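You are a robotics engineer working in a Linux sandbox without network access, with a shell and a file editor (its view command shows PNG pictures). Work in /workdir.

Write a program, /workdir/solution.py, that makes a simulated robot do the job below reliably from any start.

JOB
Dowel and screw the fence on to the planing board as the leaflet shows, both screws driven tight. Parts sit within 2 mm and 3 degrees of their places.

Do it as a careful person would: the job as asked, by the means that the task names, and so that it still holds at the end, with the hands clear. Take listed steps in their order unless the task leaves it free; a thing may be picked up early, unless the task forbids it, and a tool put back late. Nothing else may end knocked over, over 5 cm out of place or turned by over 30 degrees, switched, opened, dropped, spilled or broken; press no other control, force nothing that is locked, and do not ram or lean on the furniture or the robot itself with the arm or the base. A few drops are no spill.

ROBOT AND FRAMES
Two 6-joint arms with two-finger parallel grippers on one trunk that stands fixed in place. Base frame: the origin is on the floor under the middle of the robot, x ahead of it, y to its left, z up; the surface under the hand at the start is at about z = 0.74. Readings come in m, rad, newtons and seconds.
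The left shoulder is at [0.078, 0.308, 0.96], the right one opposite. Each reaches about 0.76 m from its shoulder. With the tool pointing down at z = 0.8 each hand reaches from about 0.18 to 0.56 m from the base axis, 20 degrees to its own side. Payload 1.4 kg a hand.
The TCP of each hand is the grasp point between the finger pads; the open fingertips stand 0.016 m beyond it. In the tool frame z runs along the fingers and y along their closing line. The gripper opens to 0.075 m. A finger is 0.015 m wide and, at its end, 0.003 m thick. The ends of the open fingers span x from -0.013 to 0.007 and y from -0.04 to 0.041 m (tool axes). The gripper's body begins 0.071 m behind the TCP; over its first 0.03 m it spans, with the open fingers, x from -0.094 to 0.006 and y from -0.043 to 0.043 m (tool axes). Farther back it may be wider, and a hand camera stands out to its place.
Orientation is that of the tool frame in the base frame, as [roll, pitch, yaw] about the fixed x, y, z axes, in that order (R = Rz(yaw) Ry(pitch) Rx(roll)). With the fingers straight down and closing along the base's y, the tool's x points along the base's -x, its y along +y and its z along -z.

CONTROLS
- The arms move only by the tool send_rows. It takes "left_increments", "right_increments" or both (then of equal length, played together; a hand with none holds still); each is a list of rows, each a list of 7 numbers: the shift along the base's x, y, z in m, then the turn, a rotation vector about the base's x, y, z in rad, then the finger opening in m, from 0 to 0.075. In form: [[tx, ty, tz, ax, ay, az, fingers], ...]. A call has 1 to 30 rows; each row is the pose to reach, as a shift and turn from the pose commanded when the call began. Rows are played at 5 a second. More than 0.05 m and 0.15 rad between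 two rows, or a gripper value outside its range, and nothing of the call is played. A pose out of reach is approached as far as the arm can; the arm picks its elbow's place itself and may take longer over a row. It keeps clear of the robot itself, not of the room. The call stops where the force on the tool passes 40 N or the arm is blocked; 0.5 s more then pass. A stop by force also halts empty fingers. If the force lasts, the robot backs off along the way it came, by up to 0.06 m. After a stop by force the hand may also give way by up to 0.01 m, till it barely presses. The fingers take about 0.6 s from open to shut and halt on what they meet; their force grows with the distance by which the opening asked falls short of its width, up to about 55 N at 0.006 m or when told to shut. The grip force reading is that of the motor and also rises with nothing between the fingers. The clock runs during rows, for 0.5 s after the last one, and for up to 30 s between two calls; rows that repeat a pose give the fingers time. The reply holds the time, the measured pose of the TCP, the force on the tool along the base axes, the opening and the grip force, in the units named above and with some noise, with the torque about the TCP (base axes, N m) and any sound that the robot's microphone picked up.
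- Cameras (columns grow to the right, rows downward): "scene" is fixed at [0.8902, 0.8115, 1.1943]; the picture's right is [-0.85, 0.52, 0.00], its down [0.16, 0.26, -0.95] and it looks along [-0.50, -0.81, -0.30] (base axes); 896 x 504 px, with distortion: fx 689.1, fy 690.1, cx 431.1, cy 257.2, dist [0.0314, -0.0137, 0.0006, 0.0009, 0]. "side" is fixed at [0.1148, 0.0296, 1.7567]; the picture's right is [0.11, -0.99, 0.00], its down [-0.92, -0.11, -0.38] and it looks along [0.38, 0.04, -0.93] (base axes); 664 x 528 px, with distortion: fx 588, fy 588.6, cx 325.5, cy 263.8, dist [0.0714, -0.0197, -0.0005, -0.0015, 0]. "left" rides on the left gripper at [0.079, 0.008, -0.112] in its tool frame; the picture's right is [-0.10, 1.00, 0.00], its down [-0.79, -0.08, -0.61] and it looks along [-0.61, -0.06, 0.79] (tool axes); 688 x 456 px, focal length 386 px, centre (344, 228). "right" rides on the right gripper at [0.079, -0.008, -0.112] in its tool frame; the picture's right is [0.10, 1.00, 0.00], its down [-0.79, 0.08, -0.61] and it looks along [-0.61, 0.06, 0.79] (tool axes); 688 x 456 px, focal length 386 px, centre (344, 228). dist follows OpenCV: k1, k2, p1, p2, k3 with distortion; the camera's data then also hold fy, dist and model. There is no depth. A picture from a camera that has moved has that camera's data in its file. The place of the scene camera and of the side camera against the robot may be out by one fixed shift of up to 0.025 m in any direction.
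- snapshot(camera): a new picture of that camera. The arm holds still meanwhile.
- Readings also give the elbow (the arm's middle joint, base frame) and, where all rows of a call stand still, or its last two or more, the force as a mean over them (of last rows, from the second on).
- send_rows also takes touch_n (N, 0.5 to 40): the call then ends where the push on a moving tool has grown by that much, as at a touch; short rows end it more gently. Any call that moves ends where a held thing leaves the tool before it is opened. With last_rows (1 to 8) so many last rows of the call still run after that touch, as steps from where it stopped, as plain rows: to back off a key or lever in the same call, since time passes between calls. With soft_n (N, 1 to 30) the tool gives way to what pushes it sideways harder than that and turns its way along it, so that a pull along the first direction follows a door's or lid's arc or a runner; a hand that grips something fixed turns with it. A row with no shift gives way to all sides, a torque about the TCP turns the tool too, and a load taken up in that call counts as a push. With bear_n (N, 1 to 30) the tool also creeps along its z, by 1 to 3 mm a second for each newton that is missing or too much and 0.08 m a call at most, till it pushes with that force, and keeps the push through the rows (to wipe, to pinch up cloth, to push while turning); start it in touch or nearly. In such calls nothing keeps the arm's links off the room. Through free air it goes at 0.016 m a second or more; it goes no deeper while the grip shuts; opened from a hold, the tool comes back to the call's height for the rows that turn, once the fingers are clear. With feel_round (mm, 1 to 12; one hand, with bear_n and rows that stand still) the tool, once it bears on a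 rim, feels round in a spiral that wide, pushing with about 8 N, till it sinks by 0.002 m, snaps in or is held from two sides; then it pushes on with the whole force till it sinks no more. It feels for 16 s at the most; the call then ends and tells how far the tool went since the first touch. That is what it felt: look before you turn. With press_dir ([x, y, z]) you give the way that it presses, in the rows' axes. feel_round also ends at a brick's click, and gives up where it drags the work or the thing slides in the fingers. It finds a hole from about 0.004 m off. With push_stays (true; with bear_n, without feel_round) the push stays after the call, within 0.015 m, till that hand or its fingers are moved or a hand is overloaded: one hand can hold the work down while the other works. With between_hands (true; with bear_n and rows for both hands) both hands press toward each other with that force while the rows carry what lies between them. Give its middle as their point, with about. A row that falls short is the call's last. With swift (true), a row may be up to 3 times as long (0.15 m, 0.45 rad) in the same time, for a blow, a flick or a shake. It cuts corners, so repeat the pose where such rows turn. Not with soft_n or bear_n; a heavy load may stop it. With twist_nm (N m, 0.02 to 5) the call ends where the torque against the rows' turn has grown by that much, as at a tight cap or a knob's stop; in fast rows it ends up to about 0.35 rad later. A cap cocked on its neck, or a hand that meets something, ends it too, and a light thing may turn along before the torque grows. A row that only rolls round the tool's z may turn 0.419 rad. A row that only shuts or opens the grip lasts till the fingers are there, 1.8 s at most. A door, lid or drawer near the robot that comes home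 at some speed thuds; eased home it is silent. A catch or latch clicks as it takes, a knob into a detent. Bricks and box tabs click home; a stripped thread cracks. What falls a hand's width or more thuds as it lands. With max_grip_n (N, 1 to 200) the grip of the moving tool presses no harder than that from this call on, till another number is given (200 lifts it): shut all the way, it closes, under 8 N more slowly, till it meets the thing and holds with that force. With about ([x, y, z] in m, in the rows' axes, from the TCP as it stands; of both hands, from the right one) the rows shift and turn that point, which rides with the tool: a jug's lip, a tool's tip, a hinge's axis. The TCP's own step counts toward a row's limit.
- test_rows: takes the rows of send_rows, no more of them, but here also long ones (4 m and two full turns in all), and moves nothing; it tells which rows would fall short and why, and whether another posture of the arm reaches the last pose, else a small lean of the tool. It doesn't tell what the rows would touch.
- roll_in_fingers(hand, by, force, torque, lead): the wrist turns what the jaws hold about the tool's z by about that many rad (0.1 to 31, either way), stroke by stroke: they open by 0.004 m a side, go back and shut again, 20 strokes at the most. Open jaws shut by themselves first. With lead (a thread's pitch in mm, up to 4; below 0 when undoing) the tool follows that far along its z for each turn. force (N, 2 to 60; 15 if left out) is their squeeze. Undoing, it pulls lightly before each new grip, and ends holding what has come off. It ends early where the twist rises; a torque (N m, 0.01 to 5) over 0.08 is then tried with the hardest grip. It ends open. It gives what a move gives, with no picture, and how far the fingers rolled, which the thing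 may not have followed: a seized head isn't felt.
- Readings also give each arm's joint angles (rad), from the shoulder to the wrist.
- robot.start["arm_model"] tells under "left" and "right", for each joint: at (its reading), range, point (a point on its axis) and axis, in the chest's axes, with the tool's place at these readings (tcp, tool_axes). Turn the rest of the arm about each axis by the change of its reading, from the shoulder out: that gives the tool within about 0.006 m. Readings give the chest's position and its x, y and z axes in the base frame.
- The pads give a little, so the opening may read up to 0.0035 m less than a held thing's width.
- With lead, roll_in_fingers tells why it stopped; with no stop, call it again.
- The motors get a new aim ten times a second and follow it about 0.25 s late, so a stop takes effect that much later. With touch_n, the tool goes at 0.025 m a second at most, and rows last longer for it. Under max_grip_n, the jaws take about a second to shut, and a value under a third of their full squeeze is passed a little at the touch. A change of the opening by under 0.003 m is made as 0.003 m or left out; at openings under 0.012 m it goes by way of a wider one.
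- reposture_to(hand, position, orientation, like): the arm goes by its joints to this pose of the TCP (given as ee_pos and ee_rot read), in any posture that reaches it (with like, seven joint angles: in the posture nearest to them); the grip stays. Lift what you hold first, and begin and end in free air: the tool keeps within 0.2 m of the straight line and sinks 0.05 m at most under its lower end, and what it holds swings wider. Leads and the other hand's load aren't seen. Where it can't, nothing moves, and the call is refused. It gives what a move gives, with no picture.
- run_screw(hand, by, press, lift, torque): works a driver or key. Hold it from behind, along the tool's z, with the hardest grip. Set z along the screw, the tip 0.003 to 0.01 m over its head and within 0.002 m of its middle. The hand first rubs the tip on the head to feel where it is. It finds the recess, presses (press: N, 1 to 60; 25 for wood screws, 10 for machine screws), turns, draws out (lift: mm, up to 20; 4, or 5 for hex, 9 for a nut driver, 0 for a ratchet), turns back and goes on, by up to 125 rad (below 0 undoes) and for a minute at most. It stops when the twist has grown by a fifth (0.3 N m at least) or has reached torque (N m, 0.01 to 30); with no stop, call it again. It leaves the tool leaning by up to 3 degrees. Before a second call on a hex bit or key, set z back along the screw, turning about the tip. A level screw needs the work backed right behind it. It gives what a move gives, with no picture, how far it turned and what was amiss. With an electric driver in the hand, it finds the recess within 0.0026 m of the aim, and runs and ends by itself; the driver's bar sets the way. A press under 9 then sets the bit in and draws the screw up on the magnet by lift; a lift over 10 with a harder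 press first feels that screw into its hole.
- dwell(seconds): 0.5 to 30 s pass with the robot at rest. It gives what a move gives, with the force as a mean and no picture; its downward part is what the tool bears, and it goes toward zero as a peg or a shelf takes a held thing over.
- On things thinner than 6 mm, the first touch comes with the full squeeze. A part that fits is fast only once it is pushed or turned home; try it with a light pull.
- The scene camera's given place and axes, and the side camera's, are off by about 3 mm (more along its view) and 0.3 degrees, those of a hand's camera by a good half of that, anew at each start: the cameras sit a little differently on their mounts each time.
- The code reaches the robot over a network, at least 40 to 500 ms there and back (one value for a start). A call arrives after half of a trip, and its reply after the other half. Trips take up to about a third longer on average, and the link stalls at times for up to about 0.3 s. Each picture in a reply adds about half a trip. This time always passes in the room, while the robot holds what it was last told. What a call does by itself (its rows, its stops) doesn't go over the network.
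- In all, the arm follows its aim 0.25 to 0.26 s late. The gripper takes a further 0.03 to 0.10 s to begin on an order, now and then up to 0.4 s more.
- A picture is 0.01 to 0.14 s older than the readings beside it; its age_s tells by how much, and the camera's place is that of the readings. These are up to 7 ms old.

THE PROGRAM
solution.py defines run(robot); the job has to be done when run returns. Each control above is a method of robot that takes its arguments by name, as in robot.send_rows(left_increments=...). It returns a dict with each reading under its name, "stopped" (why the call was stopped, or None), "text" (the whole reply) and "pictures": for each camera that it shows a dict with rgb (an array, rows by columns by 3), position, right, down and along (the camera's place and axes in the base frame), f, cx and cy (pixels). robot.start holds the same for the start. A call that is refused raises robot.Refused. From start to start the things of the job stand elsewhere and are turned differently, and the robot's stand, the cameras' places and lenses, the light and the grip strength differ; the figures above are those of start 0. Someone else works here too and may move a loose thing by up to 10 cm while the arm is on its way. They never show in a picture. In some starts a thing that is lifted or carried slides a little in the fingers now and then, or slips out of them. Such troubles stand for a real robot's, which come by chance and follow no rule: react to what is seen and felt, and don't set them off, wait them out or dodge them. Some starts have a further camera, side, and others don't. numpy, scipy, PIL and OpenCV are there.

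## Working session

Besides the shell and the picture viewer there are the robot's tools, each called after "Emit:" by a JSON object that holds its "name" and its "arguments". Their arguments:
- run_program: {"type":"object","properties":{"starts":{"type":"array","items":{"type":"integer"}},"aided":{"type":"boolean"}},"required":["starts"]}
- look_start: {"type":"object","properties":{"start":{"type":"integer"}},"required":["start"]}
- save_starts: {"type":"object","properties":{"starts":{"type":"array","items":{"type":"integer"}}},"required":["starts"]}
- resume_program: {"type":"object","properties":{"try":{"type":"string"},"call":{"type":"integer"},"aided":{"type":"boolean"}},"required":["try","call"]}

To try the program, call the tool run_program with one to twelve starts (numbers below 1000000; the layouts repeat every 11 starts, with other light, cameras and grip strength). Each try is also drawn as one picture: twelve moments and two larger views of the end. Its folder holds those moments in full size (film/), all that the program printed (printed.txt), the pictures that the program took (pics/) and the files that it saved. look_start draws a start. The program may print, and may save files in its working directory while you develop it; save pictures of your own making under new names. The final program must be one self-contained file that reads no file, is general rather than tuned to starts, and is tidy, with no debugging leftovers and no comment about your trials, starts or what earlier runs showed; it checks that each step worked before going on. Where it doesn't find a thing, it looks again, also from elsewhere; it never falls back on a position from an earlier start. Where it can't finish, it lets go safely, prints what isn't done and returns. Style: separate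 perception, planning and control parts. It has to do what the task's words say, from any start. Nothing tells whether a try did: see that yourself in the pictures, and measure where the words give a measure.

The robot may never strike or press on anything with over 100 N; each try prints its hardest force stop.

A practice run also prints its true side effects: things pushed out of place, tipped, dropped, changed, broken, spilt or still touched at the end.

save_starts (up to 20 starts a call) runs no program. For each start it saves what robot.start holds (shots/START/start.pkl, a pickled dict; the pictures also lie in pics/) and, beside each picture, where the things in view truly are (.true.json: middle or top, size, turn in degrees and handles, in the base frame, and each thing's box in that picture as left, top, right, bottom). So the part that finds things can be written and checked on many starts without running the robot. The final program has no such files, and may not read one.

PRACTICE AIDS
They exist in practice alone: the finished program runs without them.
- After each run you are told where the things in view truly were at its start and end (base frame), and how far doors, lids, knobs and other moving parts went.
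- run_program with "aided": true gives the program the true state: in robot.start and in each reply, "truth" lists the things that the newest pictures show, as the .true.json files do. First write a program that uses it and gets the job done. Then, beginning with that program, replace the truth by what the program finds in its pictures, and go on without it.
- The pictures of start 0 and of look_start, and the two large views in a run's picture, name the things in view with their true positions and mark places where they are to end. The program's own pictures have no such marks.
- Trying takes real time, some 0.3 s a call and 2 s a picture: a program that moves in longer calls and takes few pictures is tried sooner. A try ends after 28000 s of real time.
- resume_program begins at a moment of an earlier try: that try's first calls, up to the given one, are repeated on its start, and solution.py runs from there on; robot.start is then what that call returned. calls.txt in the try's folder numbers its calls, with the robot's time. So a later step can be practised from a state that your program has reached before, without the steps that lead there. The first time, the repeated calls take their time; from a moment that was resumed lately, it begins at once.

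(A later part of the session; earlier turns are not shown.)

```bash
cd /workdir; ls; wc -l src/* dev/*.py; cat src/00_head.py src/10_arm.py
```

```text
dev
pics
runs
shots
solution.py
src
start0
v
   144 src/00_head.py
   217 src/10_arm.py
   350 src/20_view.py
   247 src/22_things.py
   108 src/24_scene.py
   184 src/30_plan.py
   154 src/40_hand.py
     6 dev/build.py
    23 dev/e1.py
    20 dev/e2.py
    15 dev/e3.py
    15 dev/e4.py
    18 dev/e5.py
    10 dev/e6.py
    23 dev/e7.py
     8 dev/e8.py
    78 dev/harness.py
    55 dev/kin.py
    17 dev/log.py
    15 dev/mont.py
    39 dev/off.py
  1009 dev/sol.py
    98 dev/vis0.py
    37 dev/xp.py
  2890 total
"""Dowel and screw the fence on to the planing board.

The file has five parts: geometry, the arm's model, perception, planning and
control. The steps of the job follow at the end.
"""
import functools
import itertools

import cv2
import numpy as np
from scipy import ndimage
from scipy.optimize import least_squares
from scipy.spatial.transform import Rotation

DEG = np.pi / 180
UP = np.array([0.0, 0.0, 1.0])
TABLE = 0.74
HOVER = 0.035


class Trouble(Exception):
    """A step did not work out."""


# =============================================================================
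# Geometry
# =============================================================================

def rot_x(a):
    c, s = np.cos(a), np.sin(a)
    return np.array([[1, 0, 0], [0, c, -s], [0, s, c]])


def rot_y(a):
    c, s = np.cos(a), np.sin(a)
    return np.array([[c, 0, s], [0, 1, 0], [-s, 0, c]])


def rot_z(a):
    c, s = np.cos(a), np.sin(a)
    return np.array([[c, -s, 0], [s, c, 0], [0, 0, 1]])


def rot_exp(vector):
    return cv2.Rodrigues(np.array(vector, float))[0]


def rot_log(matrix):
    return Rotation.from_matrix(matrix).as_rotvec()


def pose(rotation=np.eye(3), place=(0, 0, 0)):
    out = np.eye(4)
    out[:3, :3] = rotation
    out[:3, 3] = place
    return out


def flat_pose(x, y, yaw, z=TABLE):
    return pose(rot_z(yaw), (x, y, z))


def inverse(frame):
    return pose(frame[:3, :3].T, -frame[:3, :3].T @ frame[:3, 3])


def apply(frame, points):
    return np.asarray(points, float) @ frame[:3, :3].T + frame[:3, 3]


def twist_exp(twist):
    return pose(rot_exp(twist[3:]), twist[:3])


def twist_log(frame):
    return np.r_[frame[:3, 3], rot_log(frame[:3, :3])]


def shifted(frame, shift):
    return pose(frame[:3, :3], frame[:3, 3] + shift)


def raised(frame, height):
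    return shifted(frame, UP * height)


def difference(a, b):
    """The shift and the turn, in the base's axes, that take pose b to pose a."""
    return np.r_[a[:3, 3] - b[:3, 3], rot_log(a[:3, :3] @ b[:3, :3].T)]


def moved(frame, change):
    return pose(rot_exp(change[3:]) @ frame[:3, :3], frame[:3, 3] + change[:3])


def blend(a, b, share):
    turn = rot_exp(share * rot_log(b[:3, :3] @ a[:3, :3].T))
    return pose(turn @ a[:3, :3], a[:3, 3] + share * (b[:3, 3] - a[:3, 3]))


def gap(a, b):
    """Distance and angle between two poses."""
    return norm(a[:3, 3] - b[:3, 3]), norm(rot_log(a[:3, :3] @ b[:3, :3].T))


def yaw_of(frame):
    return np.arctan2(frame[1, 0], frame[0, 0])


def wrap(angle, period=2 * np.pi):
    return (angle + period / 2) % period - period / 2


def norm(vector):
    return float(np.linalg.norm(vector))


def unit(vectors):
    vectors = np.asarray(vectors, float)
    return vectors / (np.linalg.norm(vectors, axis=-1, keepdims=True) + 1e-12)


def turn_between(a, b):
    """The least rotation that takes direction a to direction b."""
    axis = np.cross(a, b)
    return rot_exp(unit(axis) * np.arctan2(norm(axis), np.dot(a, b)))


def adjoint(frame):
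    """Takes a twist about the frame's origin and axes into the parent frame."""
    rotation = frame[:3, :3]
    lever = np.cross(frame[:3, 3], rotation.T).T
    return np.block([[rotation, lever], [np.zeros((3, 3)), rotation]])


def spread(shift, turn):
    """Covariance of a twist, from standard deviations in m and rad."""
    return np.diag(np.r_[np.ones(3) * shift, np.ones(3) * turn] ** 2)


def aim(yaw, tilt=0.0, side=0.0):
    """Tool orientation: fingers down, swung forward along yaw by tilt and to its left by side."""
    return rot_z(yaw) @ rot_x(side) @ rot_y(-tilt) @ np.diag([-1.0, 1.0, -1.0])


# =============================================================================
# The arm's model: kinematics, and what separates the true pose from the reading
# =============================================================================

# The hand in the tool frame. A finger is given slice by slice: z, thickness, far x. Its near side is flat.
FINGER = np.array([[0.0175, 0.0014, 0.003], [0.0160, 0.0028, -0.002], [-0.009, 0.006, -0.026],
                   [-0.034, 0.017, -0.052], [-0.052, 0.024, -0.072], [-0.070, 0.025, -0.094]])
FINGER_NEAR = 0.0065
FINGERTIP = np.array([FINGER_NEAR, 0.0, 0.016])
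PALM = -0.060
CAMERA = np.array([0.079, 0.0, -0.112])


class Kinematics:
    """Closed-form kinematics. Joints: base, shoulder, elbow, wrist pitch, wrist yaw, roll."""

    TOOL = np.array([[0.0, 0, 1], [0, 1, 0], [-1, 0, 0]])
    MASSES = (1.5, 1.0, 0.5, 1.0)

    def __init__(self, model, chest):
        used = [0, 1, 3, 4, 5, 6]
        rest = np.array([0, 0, np.pi / 2, 0, np.pi / 2, 0])
        at, limits, points, axes = (np.array(model[k], float)[used] for k in ("at", "range", "point", "axis"))
        chain, joints = pose(place=chest), []
        for turn, point, axis in zip(rest - at, points, unit(axes)):
            joints.append(apply(chain, point))
            rotation = rot_exp(axis * turn)
            chain = chain @ pose(rotation, point - rotation @ point)
        tcp = apply(chain, model["tcp"])
        self.base = np.r_[joints[0][:2], joints[1][2]]
        self.shoulder = joints[1][0] - joints[0][0]
        self.upper = joints[2][2] - joints[1][2]
        self.fore = (joints[3] - joints[2])[[0, 2]]
        self.straight = np.arctan2(self.fore[1], self.fore[0]) + 0.03
        self.wrist = joints[4][0] - joints[3][0]
        self.hand = np.array([joints[3][2] - tcp[2], 0, tcp[0] - joints[4][0]])
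        sense = np.sign(axes[0][2])
        limits[4] = np.pi / 2 - limits[4]
        limits = np.sort(limits * np.array([sense, 1, 1, 1, sense, sense])[:, None])
        self.low, self.high = limits.T

    def chain(self, q):
        """The tool's pose, and a point and an axis for each joint."""
        turn = rot_z(q[0])
        slope = q[1] + q[2] - np.pi / 2
        pitched = turn @ rot_y(slope + q[3])
        shoulder = self.base + turn[:, 0] * self.shoulder
        elbow = shoulder + turn @ rot_y(q[1])[:, 2] * self.upper
        wrist = elbow + turn @ rot_y(slope) @ [self.fore[0], 0, self.fore[1]]
        centre = wrist + pitched[:, 0] * self.wrist
        rotation = pitched @ rot_z(q[4]) @ rot_x(q[5]) @ self.TOOL
        points = np.array([self.base, shoulder, elbow, wrist, centre, centre])
        axes = np.array([UP, turn[:, 1], turn[:, 1], turn[:, 1], pitched[:, 2], rotation[:, 2]])
        return pose(rotation, centre + rotation @ self.hand), points, axes

    def forward(self, q):
        return self.chain(q)[0]

    def solve(self, tool):
        """Joint angles for a pose, and the length that the arm could still stretch."""
        centre = tool[:3, 3] - tool[:3, :3] @ self.hand - self.base
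        azimuth = np.arctan2(centre[1], centre[0])
        m = rot_z(-azimuth) @ tool[:3, :3] @ self.TOOL.T
        pitch = np.arctan2(-m[2, 0], m[0, 0])
        x = np.hypot(centre[0], centre[1]) - self.shoulder - self.wrist * np.cos(pitch)
        z = centre[2] + self.wrist * np.sin(pitch)
        a, b, span = self.upper, np.hypot(*self.fore), np.hypot(x, z)
        bend = np.arccos(min(1, max(-1, (span ** 2 - a * a - b * b) / (2 * a * b))))
        shoulder = np.pi / 2 - np.arctan2(z, x) - np.arctan2(b * np.sin(bend), a + b * np.cos(bend))
        elbow = bend + np.arctan2(self.fore[1], self.fore[0])
        q = np.array([azimuth, shoulder, elbow, pitch - shoulder - elbow + np.pi / 2,
                      np.arcsin(min(1, max(-1, m[1, 0]))), np.arctan2(-m[1, 2], m[1, 1])])
        return q, a + b - span

    def joints(self, tool):
        return self.solve(tool)[0]

    def margin(self, q):
        """How far the joints are from their stops."""
        return min(np.min(q - self.low), np.min(self.high - q))

    def weight_torques(self, q):
        """What the arm's own weight does to each joint."""
        _, points, axes = self.chain(q)
        centres = [(points[1] + points[2]) / 2, (points[2] + points[3]) / 2, points[4], points[4] + 0.055 * axes[5]]
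        carried = np.array(self.MASSES) * (np.array([1, 2, 3, 5]) >= np.arange(6)[:, None])
        lever = carried @ np.array(centres) - carried.sum(1)[:, None] * points
        return 9.81 * (axes[:, 1] * lever[:, 0] - axes[:, 0] * lever[:, 1])

    def load_torques(self, q, loads):
        """What loads do to each joint. A load is a force in the base's axes and its point in the tool frame."""
        tool, points, axes = self.chain(q)
        return sum((np.sum(np.cross(apply(tool, point) - points, force) * axes, 1) for force, point in loads), np.zeros(6))


class Posture:
    """An arm's state: the joints' readings, where each stands in its play, and the loads on the tool."""

    def __init__(self, side, joints, slack, loads=()):
        self.side, self.joints, self.slack, self.loads = side, joints, slack, loads


class Calibration:
    """Estimates what separates each tool's true pose from its reading, from sightings of the bed and the fingertips.

    An arm's terms are its base's shift and turn, its wrist's offsets and sag, and its camera's shift and turn.
    """

    BASE, WRIST, SAG, MOUNT = slice(0, 6), slice(6, 9), slice(9, 11), slice(11, 17)
    MEAN = np.r_[np.zeros(9), 0.5 * DEG, 0.33 * DEG, np.zeros(6)]
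    SPREAD = np.r_[[0.0045] * 3, [0.5 * DEG] * 3, [1.5 * DEG] * 3, [0.15 * DEG] * 2, [0.0015] * 3, [0.15 * DEG] * 3]
    ARM_SAG = np.array([0.025, 0.13]) * DEG
    PLAY = 0.15 * DEG
    NOISE = spread(0.0006, 0.08 * DEG)

    def __init__(self, kinematics):
        self.kinematics = kinematics
        self.terms = {side: self.MEAN.copy() for side in kinematics}
        self.marks = []
        self.sightings = []
        self.fingertips = {}
        self.misfit = 0.0

    def _torques(self, posture):
        arm = self.kinematics[posture.side]
        return arm.weight_torques(posture.joints) + arm.load_torques(posture.joints, posture.loads)

    def _bend(self, slack, torques, terms):
        """True angles less readings. A joint under torque lies at that end of its play."""
        leaning = np.clip(torques / 0.12, -1, 1)
        play = leaning * self.PLAY + (1 - np.abs(leaning)) * slack
        return play + np.r_[0, self.ARM_SAG, terms[self.SAG], 0] * torques + np.r_[0, 0, 0, terms[self.WRIST]]

    def _base(self, side, terms):
        point = self.kinematics[side].base
        return pose(place=point) @ twist_exp(terms[self.BASE]) @ pose(place=-point)

    def _true(self, posture, torques, terms):
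        bent = posture.joints + self._bend(posture.slack, torques, terms)
        return self._base(posture.side, terms) @ self.kinematics[posture.side].forward(bent)

    def true(self, posture):
        """Where the tool truly is."""
        return self._true(posture, self._torques(posture), self.terms[posture.side])

    def base(self, side):
        return self._base(side, self.terms[side])

    def nominal(self, side, true):
        """A true pose as seen from the arm's own base."""
        return inverse(self.base(side)) @ true

    def joints(self, side, true, slack=np.zeros(6), loads=()):
        """The readings at which the tool truly has this pose."""
        terms = self.terms[side]
        bent = self.kinematics[side].joints(self.nominal(side, true))
        return bent - self._bend(slack, self._torques(Posture(side, bent, slack, loads)), terms)

    def room(self, side, true):
        """How far inside the workspace a true pose lies, in m; 0.1 rad to a joint's stop counts as 0.01."""
        arm = self.kinematics[side]
        q, stretch = arm.solve(self.nominal(side, true))
        q[3:] -= self.terms[side][self.WRIST]
        return min(stretch, 0.1 * arm.margin(q))

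    def mount(self, side, given):
        return given @ twist_exp(self.terms[side][self.MOUNT])

    def count(self, side):
        return sum(sighting[0].side == side for sighting in self.sightings)

    def add_fingertips(self, view, pixel):
        self.fingertips[view.side] = (view.given_mount, (pixel - view.centre) / view.focal)
        self._take(self._solve(self.sightings, self.marks))

    def add_bed(self, view, fit):
        """Takes in a fit of the bed and gives the bed's pose. Where the fit can't be reconciled, the bed was moved."""
        covariance = np.linalg.inv(fit.information + np.linalg.inv(spread(0.1, 0.5))) + self.NOISE
        sighting = (view.posture, self._torques(view.posture), view.given_mount, inverse(view.mount) @ fit.in_tool,
                    np.linalg.inv(np.linalg.cholesky(covariance)))
        elsewhere = self.marks + [np.r_[fit.world[:2, 3], yaw_of(fit.world)]]
        options = []
        for marks, penalty in ((self.marks, 0), (elsewhere, 35)):
            if marks and not (options and options[0][0] < self.misfit + 35):
                sightings = self.sightings + [(*sighting, len(marks) - 1)]
                found = self._solve(sightings, marks)
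                options.append((2 * found.cost + penalty, sightings, found))
        _, self.sightings, found = min(options, key=lambda option: option[0])
        self._take(found)
        return flat_pose(*self.marks[-1])

    def _unpack(self, x):
        count = 2 * len(self.MEAN)
        return dict(zip(self.kinematics, x[:count].reshape(2, -1))), x[count:].reshape(-1, 3)

    def _take(self, found):
        self.terms, marks = self._unpack(found.x)
        self.marks, self.misfit = list(marks), 2 * found.cost

    def _solve(self, sightings, guesses):
        def residuals(x):
            terms, marks = self._unpack(x)
            out = [(values - self.MEAN) / self.SPREAD for values in terms.values()]
            out.append((marks.ravel() - np.ravel(guesses)) / 0.5)
            for side, (given, ray) in self.fingertips.items():
                tip = apply(inverse(given @ twist_exp(terms[side][self.MOUNT])), FINGERTIP)
                out.append((tip[:2] / tip[2] - ray) / (0.002, 0.004))
            for posture, torques, given, seen, weight, mark in sightings:
                own = terms[posture.side]
                bed = given @ twist_exp(own[self.MOUNT]) @ seen
                error = weight @ twist_log(bed @ inverse(flat_pose(*marks[mark])) @ self._true(posture, torques, own))
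                out.append(error / (1 + error @ error / 50) ** 0.25)
            return np.concatenate(out)

        start = np.r_[np.ravel(list(self.terms.values())), np.ravel(guesses)]
        return least_squares(residuals, start, x_scale=0.01, method="lm", ftol=1e-3, xtol=1e-5)
```

```bash
cd /workdir; cat src/20_view.py
```

```text
# =============================================================================
# Perception: pictures, and fitting the edges of known shapes to them
# =============================================================================

def sample(image, pixels):
    """Bilinear lookup at an array of (column, row) pairs."""
    pixels = np.asarray(pixels, np.float32)
    flat = pixels.reshape(-1, 2)
    padded = np.zeros((-(-len(flat) // 1024) * 1024 or 1024, 2), np.float32)
    padded[:len(flat)] = flat
    found = cv2.remap(image, padded.reshape(-1, 1024, 2), None, cv2.INTER_LINEAR, borderMode=cv2.BORDER_REPLICATE)
    return found.reshape((-1,) + image.shape[2:])[:len(flat)].reshape(pixels.shape[:-1] + image.shape[2:])


def grow(mask, pixels):
    disc = cv2.getStructuringElement(cv2.MORPH_ELLIPSE, (2 * pixels + 1, 2 * pixels + 1))
    return cv2.dilate(mask.astype(np.uint8), disc) > 0


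class View:
    """A hand camera's picture, with its colours told apart and the camera's calibrated pose."""

    def __init__(self, picture, read, posture, opening, calibration):
        self.side, self.posture, self.opening, self.calibration = posture.side, posture, opening, calibration
        self.rgb = picture["rgb"].astype(np.float32)
        self.linear = (self.rgb / 255) ** 2.2
        self.focal = picture["f"]
        self.centre = np.array([picture["cx"], picture["cy"]]) - 0.5
        self.size = np.array(self.rgb.shape[1::-1])
        u, _, v = np.linalg.svd(np.c_[picture["right"], picture["down"], picture["along"]])
        self.given_mount = inverse(read) @ pose(u @ v, picture["position"])
        self.update()
        self.gripper = self._gripper_mask()
        self.hidden = grow(self.gripper, 5)
        self._classify()

    def update(self):
        """Takes over the latest calibration."""
        self.tool = self.calibration.true(self.posture)
        self.mount = self.calibration.mount(self.side, self.given_mount)
        self.camera = self.tool @ self.mount

    def pixels(self, in_camera):
        return self.focal * in_camera[..., :2] / np.maximum(in_camera[..., 2:], 1e-3) + self.centre

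    def project(self, points):
        return self.pixels(apply(inverse(self.camera), points))

    def project_held(self, in_tool):
        return self.pixels(apply(inverse(self.mount), in_tool))

    def rays(self, pixels):
        flat = (np.asarray(pixels, float) - self.centre) / self.focal
        return unit(np.concatenate([flat, np.ones_like(flat[..., :1])], -1)) @ self.camera[:3, :3].T

    def on_level(self, pixels, height):
        """The points at that height which the pixels show."""
        rays = self.rays(pixels)
        return self.camera[:3, 3] + rays * ((height - self.camera[2, 3]) / np.minimum(rays[..., 2:], -1e-3))

    def shows(self, pixels, border=3):
        inside = np.all((pixels >= border) & (pixels <= self.size - 1 - border), -1)
        return inside & (sample(self.hidden.astype(np.float32), pixels) < 0.5)

    def outline(self, pixels):
        """Mask of the convex hull of some pixels."""
        mask = np.zeros(self.rgb.shape[:2], np.uint8)
        corners = np.round(np.clip(np.reshape(pixels, (-1, 2)), -4000, 4000)).astype(np.int32)
        cv2.fillConvexPoly(mask, cv2.convexHull(corners), 1)
        return mask > 0

    def _gripper_mask(self):
        mask = self.outline(self.project_held(list(itertools.product((-0.094, FINGER_NEAR), (-0.046, 0.046), (-0.09, PALM)))))
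        for sign in (-1, 1):
            for slab in zip(FINGER, FINGER[1:]):
                corners = [(x, sign * (self.opening / 2 + y), z)
                           for z, thick, far in slab for x in (far, FINGER_NEAR) for y in (0, thick)]
                mask |= self.outline(self.project_held(corners))
        return mask

    def _classify(self):
        """Colours as log ratios against the bench's green, which takes out the camera's cast."""
        smooth = cv2.GaussianBlur(self.rgb, (0, 0), 0.9) + 4
        red, blue = np.log(smooth[..., 0] / smooth[..., 1]), np.log(smooth[..., 2] / smooth[..., 1])
        palm = self.project_held(np.mgrid[0.006:0.007:1, -0.03:0.03:30j, -0.08:-0.072:6j].reshape(3, -1).T)
        green = np.array([np.median(sample(red, palm)) - 0.19, np.median(sample(blue, palm)) - 0.22])
        level = 3 * np.median(sample(smooth[..., 1].copy(), palm))
        for _ in range(5):
            near = (np.hypot(red - green[0], blue - green[1]) < 0.08) & ~self.hidden
            if near.sum() > 1500:
                green = np.array([red[near].mean(), blue[near].mean()])
                level = np.median(smooth[..., 1][near])
        self.red, self.blue = red - green[0], blue - green[1]
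        self.light = np.log(smooth[..., 1] / level)
        seen = ~self.gripper
        self.bench = seen & (np.abs(self.red) < 0.11) & (self.blue < 0.16) & (self.blue > -0.3)
        self.floor = seen & (self.blue > 0.4) & (self.red < 0.1)
        self.bare = self.bench | self.floor
        self.timber = seen & (self.red > 0.16) & (self.blue < 0.2)
        self.walnut = self.timber & (self.red + 0.85 * self.blue > 0.365) & (self.red > 0.25) & (self.light < 0.35)
        self.wood = self.timber & ~self.walnut
        self.steel = seen & (self.blue > 0.09) & (self.red > 0.08) & (self.red - self.blue < 0.16) & (self.light > 0)
        self.green = seen & (self.red < -0.3) & (self.blue < 0.1)


class Shape:
    """Points along the sharp edges of a solid. Each has the normal of the face it bounds and a way out of that face."""

    def __init__(self):
        self.points, self.normals, self.outward = (np.zeros((0, 3)) for _ in range(3))
        self.rim = np.zeros(0, bool)
        self.sharp = True

    def _add(self, points, normal, outward, rim):
        self.points = np.r_[self.points, points]
        self.normals = np.r_[self.normals, np.broadcast_to(normal, points.shape)]
        self.outward = np.r_[self.outward, np.broadcast_to(outward, points.shape)]
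        self.rim = np.r_[self.rim, np.full(len(points), rim)]

    def edge(self, a, b, normal, outward, pitch=0.005):
        count = max(3, int(norm(np.subtract(b, a)) / pitch))
        share = (np.arange(count)[:, None] + 0.5) / count
        self._add(np.add(a, share * np.subtract(b, a)), normal, outward, False)

    def face(self, low, high, normal, pitch=0.005, skip=()):
        """The four edges of an axis-parallel face."""
        axes = [k for k in range(3) if normal[k] == 0]
        for across, along in (axes, axes[::-1]):
            for sign, level in ((-1, low[across]), (1, high[across])):
                a, b, outward = np.array(low, float), np.array(high, float), np.eye(3)[across] * sign
                a[across] = b[across] = level
                if not any(np.allclose(outward, way) for way in skip):
                    self.edge(a, b, normal, outward, pitch)

    def creases(self, eye):
        """Which points lie between two faces that the eye sees."""
        return self.sharp & (np.sum(unit(eye - self.points) * self.outward, 1) > 0.2)

    def hole(self, centre, radius, count=12):
        angles = np.arange(count) * 2 * np.pi / count
        ring = np.c_[np.cos(angles), np.sin(angles), np.zeros(count)]
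        self._add(np.add(centre, radius * ring), UP, -ring, True)

    @classmethod
    def box(cls, size, holes=(), pitch=0.004):
        """A box that stands on the origin, with holes (x, radius) along the middle of its top."""
        shape = cls()
        x, y, z = size * (0.5, 0.5, 1)
        shape.face((-x, -y, z), (x, y, z), UP, pitch)
        for sign in (-1, 1):
            shape.face((sign * x, -y, 0), (sign * x, y, z), (sign, 0, 0), 2 * pitch, skip=[UP])
            shape.face((-x, sign * y, 0), (x, sign * y, z), (0, sign, 0), 2 * pitch, skip=[UP])
        for along, radius in holes:
            shape.hole((along, 0, z), radius)
        return shape

    @classmethod
    def rod(cls, eye, radius, length):
        """The outline of a round rod along x, as an eye at that place sees it."""
        shape, axis = cls(), np.array([1.0, 0, 0])
        shape.sharp = False
        toward = unit(eye * (0, 1, 1))
        side = np.cross(axis, toward)
        angles = np.linspace(-1, 1, 5)[:, None]
        for sign in (-1, 1):
            half = axis * (length / 2 - 0.001)
            shape.edge(sign * radius * side - half, sign * radius * side + half, toward, sign * side, 0.002)
            ring = np.cos(angles) * toward + np.sin(angles) * side
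            end = sign * axis * (length / 2 - 0.0004)
            if sign * unit(eye - end)[0] > 0.1:
                shape._add(end - radius * ring, sign * axis, -ring, False)
            else:
                shape._add(end + radius * ring, ring, sign * axis, False)
        return shape


class Fit:
    """A shape's pose in the tool frame, and how well the picture bears it out."""

    def __init__(self, view, in_tool, information, expected, matched, scatter):
        self.in_tool, self.information, self.world = in_tool, information, view.tool @ in_tool
        self.expected, self.matched, self.scatter = expected, matched, scatter
        self.share = matched / max(expected, 1)
        self.score = matched * self.share


def find_edges(view, pixels, across, reach, inside, outside):
    """Looks along each normal for the step from an inside to an outside mask; gives its offset and whether it was found."""
    steps = np.arange(-reach - 3, reach + 3.01, 0.5)
    line = pixels[:, None] + steps[None, :, None] * across[:, None]
    along = across[:, None, ::-1] * [1, -1]
    colour = sum(sample(view.linear, line + k * along) for k in (-1, 0, 1)) / 3
    change = colour[:, 2:] - colour[:, :-2]
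    root = np.sqrt(colour + 1e-3)
    strength = np.linalg.norm(root[:, 2:] - root[:, :-2], axis=-1)
    peak = np.zeros_like(strength, bool)
    peak[:, 5:-5] = (strength[:, 5:-5] >= strength[:, 4:-6]) & (strength[:, 5:-5] >= strength[:, 6:-4])
    middle = line[:, 1:-1]
    peak &= sample(inside, middle - 2.2 * across[:, None]) > 0.5
    peak &= sample(outside, middle + 2.2 * across[:, None]) > 0.5
    score = peak * np.minimum(strength, 0.15) * np.exp(-0.5 * (steps[1:-1] / reach) ** 2)
    best, rows = np.clip(np.argmax(score, 1), 4, score.shape[1] - 5), np.arange(len(pixels))
    window = change[rows[:, None], best[:, None] + np.arange(-4, 5)]
    weights = np.einsum("nkc,nc->nk", window, unit(window[:, 4]))
    weights = np.maximum(weights - 0.35 * weights[:, 4:5], 0)
    weights[:, 5:] *= np.cumprod(weights[:, 5:] > 0, 1)
    weights[:, 3::-1] *= np.cumprod(weights[:, 3::-1] > 0, 1)
    offset = steps[1:-1][best] + 0.5 * (weights @ np.arange(-4, 5)) / (weights.sum(1) + 1e-12)
    return offset, (score[rows, best] > 0) & (strength[rows, best] > 0.018)


def fit_shape(view, shape, in_tool, covariance, inside, outside=None, reaches=(8, 5, 3, 2, 2), covered=None):
    """Refines a shape's pose in the tool frame from its edges, with a Gaussian prior on a twist about the TCP."""
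    prior, start = np.linalg.inv(covariance), in_tool
    to_camera = inverse(view.mount)
    inside = inside.astype(np.float32)
    outside = np.ones_like(inside) if outside is None else outside.astype(np.float32)
    anything = np.ones_like(inside)
    for reach in reaches:
        frame = to_camera @ in_tool
        points = apply(frame, shape.points)
        normals, outward = shape.normals @ frame[:3, :3].T, shape.outward @ frame[:3, :3].T
        pixels = view.pixels(points)
        tangent = unit(view.pixels(points + 1e-4 * np.cross(normals, outward)) - pixels)
        across = tangent[:, ::-1] * [1, -1]
        across *= np.sign(np.sum((view.pixels(points + 1e-4 * outward) - pixels) * across, 1))[:, None]
        use = (np.sum(unit(points) * normals, 1) < -0.08) & (points[:, 2] > 0.03) & view.shows(pixels)
        use &= ~shape.rim | (reach <= 3)
        if covered is not None:
            use &= sample(covered.astype(np.float32), pixels) < 0.5
        if use.sum() < 6:
            return Fit(view, start, np.zeros((6, 6)), int(use.sum()), 0, 9.0)
        crease = shape.creases(apply(inverse(frame), np.zeros(3)))
        pixels, across, kind = pixels[use], across[use], np.where(shape.rim, 2, crease)[use]
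        offset, found = np.zeros(len(kind)), np.zeros(len(kind), bool)
        for index in np.unique(kind):
            some = kind == index
            beyond = (outside, inside, anything)[index]
            offset[some], found[some] = find_edges(view, pixels[some], across[some], reach, inside, beyond)
        edges = pixels + offset[:, None] * across
        found &= view.shows(edges)
        for _ in range(3):
            held = apply(in_tool, shape.points[use])
            seen = apply(to_camera, held)
            miss = np.sum((view.pixels(seen) - edges) * across, 1)
            pull = np.c_[across, -np.sum(across * seen[:, :2], 1) / seen[:, 2]] * (view.focal / seen[:, 2:]) @ to_camera[:3, :3]
            jacobian = np.c_[pull, np.cross(held, pull)]
            weight = found / (1 + (miss / (0.25 * reach)) ** 2) / 0.5 ** 2
            information = jacobian.T @ (jacobian * weight[:, None])
            gradient = jacobian.T @ (weight * miss) + prior @ twist_log(in_tool @ inverse(start))
            in_tool = twist_exp(-np.linalg.solve(information + prior, gradient)) @ in_tool
    good = found & (np.abs(miss) < 0.9)
    fit = Fit(view, in_tool, information, int(use.sum()), int(good.sum()), np.median(np.abs(miss[found])) if found.any() else 9.0)
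    fit.edges, fit.good = edges, good
    return fit


def align_roughly(view, shape, in_tool, covariance, evidence, margin):
    """Cross-entropy search for the pose at which the outline has evidence inside it and none outside."""
    random = np.random.default_rng(0)
    to_camera, mean, prior = inverse(view.mount), np.zeros(6), np.linalg.inv(covariance)
    eye = apply(inverse(in_tool), view.mount[:3, 3])
    keep = np.flatnonzero(~shape.rim & ~shape.creases(eye) & (np.sum((eye - shape.points) * shape.normals, 1) > 0))[::2]
    scale = view.focal / norm(eye)
    for band in np.geomspace(margin, 0.003, 7):
        blurred = cv2.GaussianBlur(evidence.astype(np.float32), (0, 0), 0.4 * band * scale)
        blurred[[0, -1]] = blurred[:, [0, -1]] = 0
        twists = random.multivariate_normal(mean, covariance, 500)
        turns = Rotation.from_rotvec(twists[:, 3:]).as_matrix()
        score = -0.5 * np.einsum("ni,ij,nj->n", twists, prior, twists)
        for sign in (1, -1):
            points = apply(in_tool, shape.points[keep] - sign * band * shape.outward[keep])
            placed = points @ turns.transpose(0, 2, 1) + twists[:, None, :3]
            score += sign * sample(blurred, view.pixels(apply(to_camera, placed))).sum(1)
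        best = twists[np.argsort(-score)[:35]]
        mean, covariance = best.mean(0), 1.4 * np.cov(best.T) + 1e-12 * np.eye(6)
    return twist_exp(mean) @ in_tool


def lying(view, frame, shift, turn, doubt=1.0):
    """Covariance, in the tool frame, of a thing that lies flat: it may have slid and turned, and the arm has its doubt."""
    lever = adjoint(inverse(view.tool) @ frame)
    slide = spread((shift, shift, 0), (0, 0, turn))
    return lever @ slide @ lever.T + spread(0.0015 * doubt, 0.3 * DEG * doubt)


def locate(view, shape, frame, covariance, inside, covered=None):
    """The best fit of a shape near a pose in the base frame."""
    in_tool = inverse(view.tool) @ frame
    fit = fit_shape(view, shape, in_tool, covariance, inside, covered=covered)
    for margin in (0.008, 0.02):
        if fit.share < 0.93:
            rough = align_roughly(view, shape, in_tool, covariance, inside * 1.0 - view.bench, margin)
            other = fit_shape(view, shape, rough, covariance, inside, covered=covered)
            fit = max(fit, other, key=lambda f: f.score)
    return fit


class Plan:
    """A grid over the bench, seen from above: rows run along x, columns along y."""

    CELL = 0.0025
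    CORNER = np.array([0.15, -0.6])
    SHAPE = (320, 460)

    @classmethod
    def places(cls, cells):
        return cls.CORNER + cls.CELL * np.asarray(cells)

    @classmethod
    def cells(cls, points):
        return (np.asarray(points)[..., :2] - cls.CORNER) / cls.CELL

    @classmethod
    def warp(cls, view, image, height):
        """What an image of the view shows on the level at that height; zero where it shows nothing."""
        level = np.array([[0, cls.CELL, cls.CORNER[0]], [cls.CELL, 0, cls.CORNER[1]], [0, 0, height], [0, 0, 1]])
        lens = np.array([[view.focal, 0, view.centre[0]], [0, view.focal, view.centre[1]], [0, 0, 1]])
        matrix = lens @ inverse(view.camera)[:3] @ level
        rows, columns = np.ogrid[:cls.SHAPE[0], :cls.SHAPE[1]]
        ahead = matrix[2, 0] * columns + matrix[2, 1] * rows + matrix[2, 2] > 0.02
        return ahead * cv2.warpPerspective(image.astype(np.float32), matrix, cls.SHAPE[::-1],
                                           flags=cv2.INTER_LINEAR | cv2.WARP_INVERSE_MAP)

    @classmethod
    def footprint(cls, frame, size):
        corners = apply(frame, np.array([(-1, -1, 0), (1, -1, 0), (1, 1, 0), (-1, 1, 0)]) * size / 2)
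        mask = np.zeros(cls.SHAPE, np.uint8)
        cv2.fillConvexPoly(mask, np.round(16 * cls.cells(corners)[:, ::-1]).astype(np.int32), 1, shift=4)
        return mask > 0


def search_box(views, votes, size, count, height=TABLE):
    """The likeliest places for a box that lies at that height. Votes gives a view's pixels for (1) and against (-1)."""
    levels = [Plan.warp(view, votes(view), height + size[2]) for view in views]
    against = np.min(levels, 0)
    evidence = np.where(against < -0.5, against, np.max(levels, 0))[::2, ::2].astype(np.float32)
    cell, ring = 2 * Plan.CELL, 0.015
    half = int((np.hypot(*size[:2]) / 2 + 2 * ring) / cell)
    grid = np.stack(np.mgrid[-half:half + 1, -half:half + 1], -1) * cell
    yaws, scores = np.arange(-90, 90, 4) * DEG, []
    for yaw in yaws:
        outside = np.max(np.abs(grid @ rot_z(yaw)[:2, :2]) - size[:2] / 2, -1)
        inner, outer = outside < 0, (outside > 0) & (outside < ring)
        scores.append(cv2.filter2D(evidence, -1, inner / inner.sum() - 0.5 * outer / outer.sum(), borderType=cv2.BORDER_CONSTANT))
    best, turn = np.max(scores, 0), np.argmax(scores, 0)
    peaks = np.argwhere((best == ndimage.maximum_filter(best, 7)) & (best > 0.4))
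    peaks = sorted(map(tuple, peaks), key=lambda peak: -best[peak])[:count]
    return [flat_pose(*Plan.places(2 * np.array(peak)), yaws[turn[peak]], height) for peak in peaks]
```

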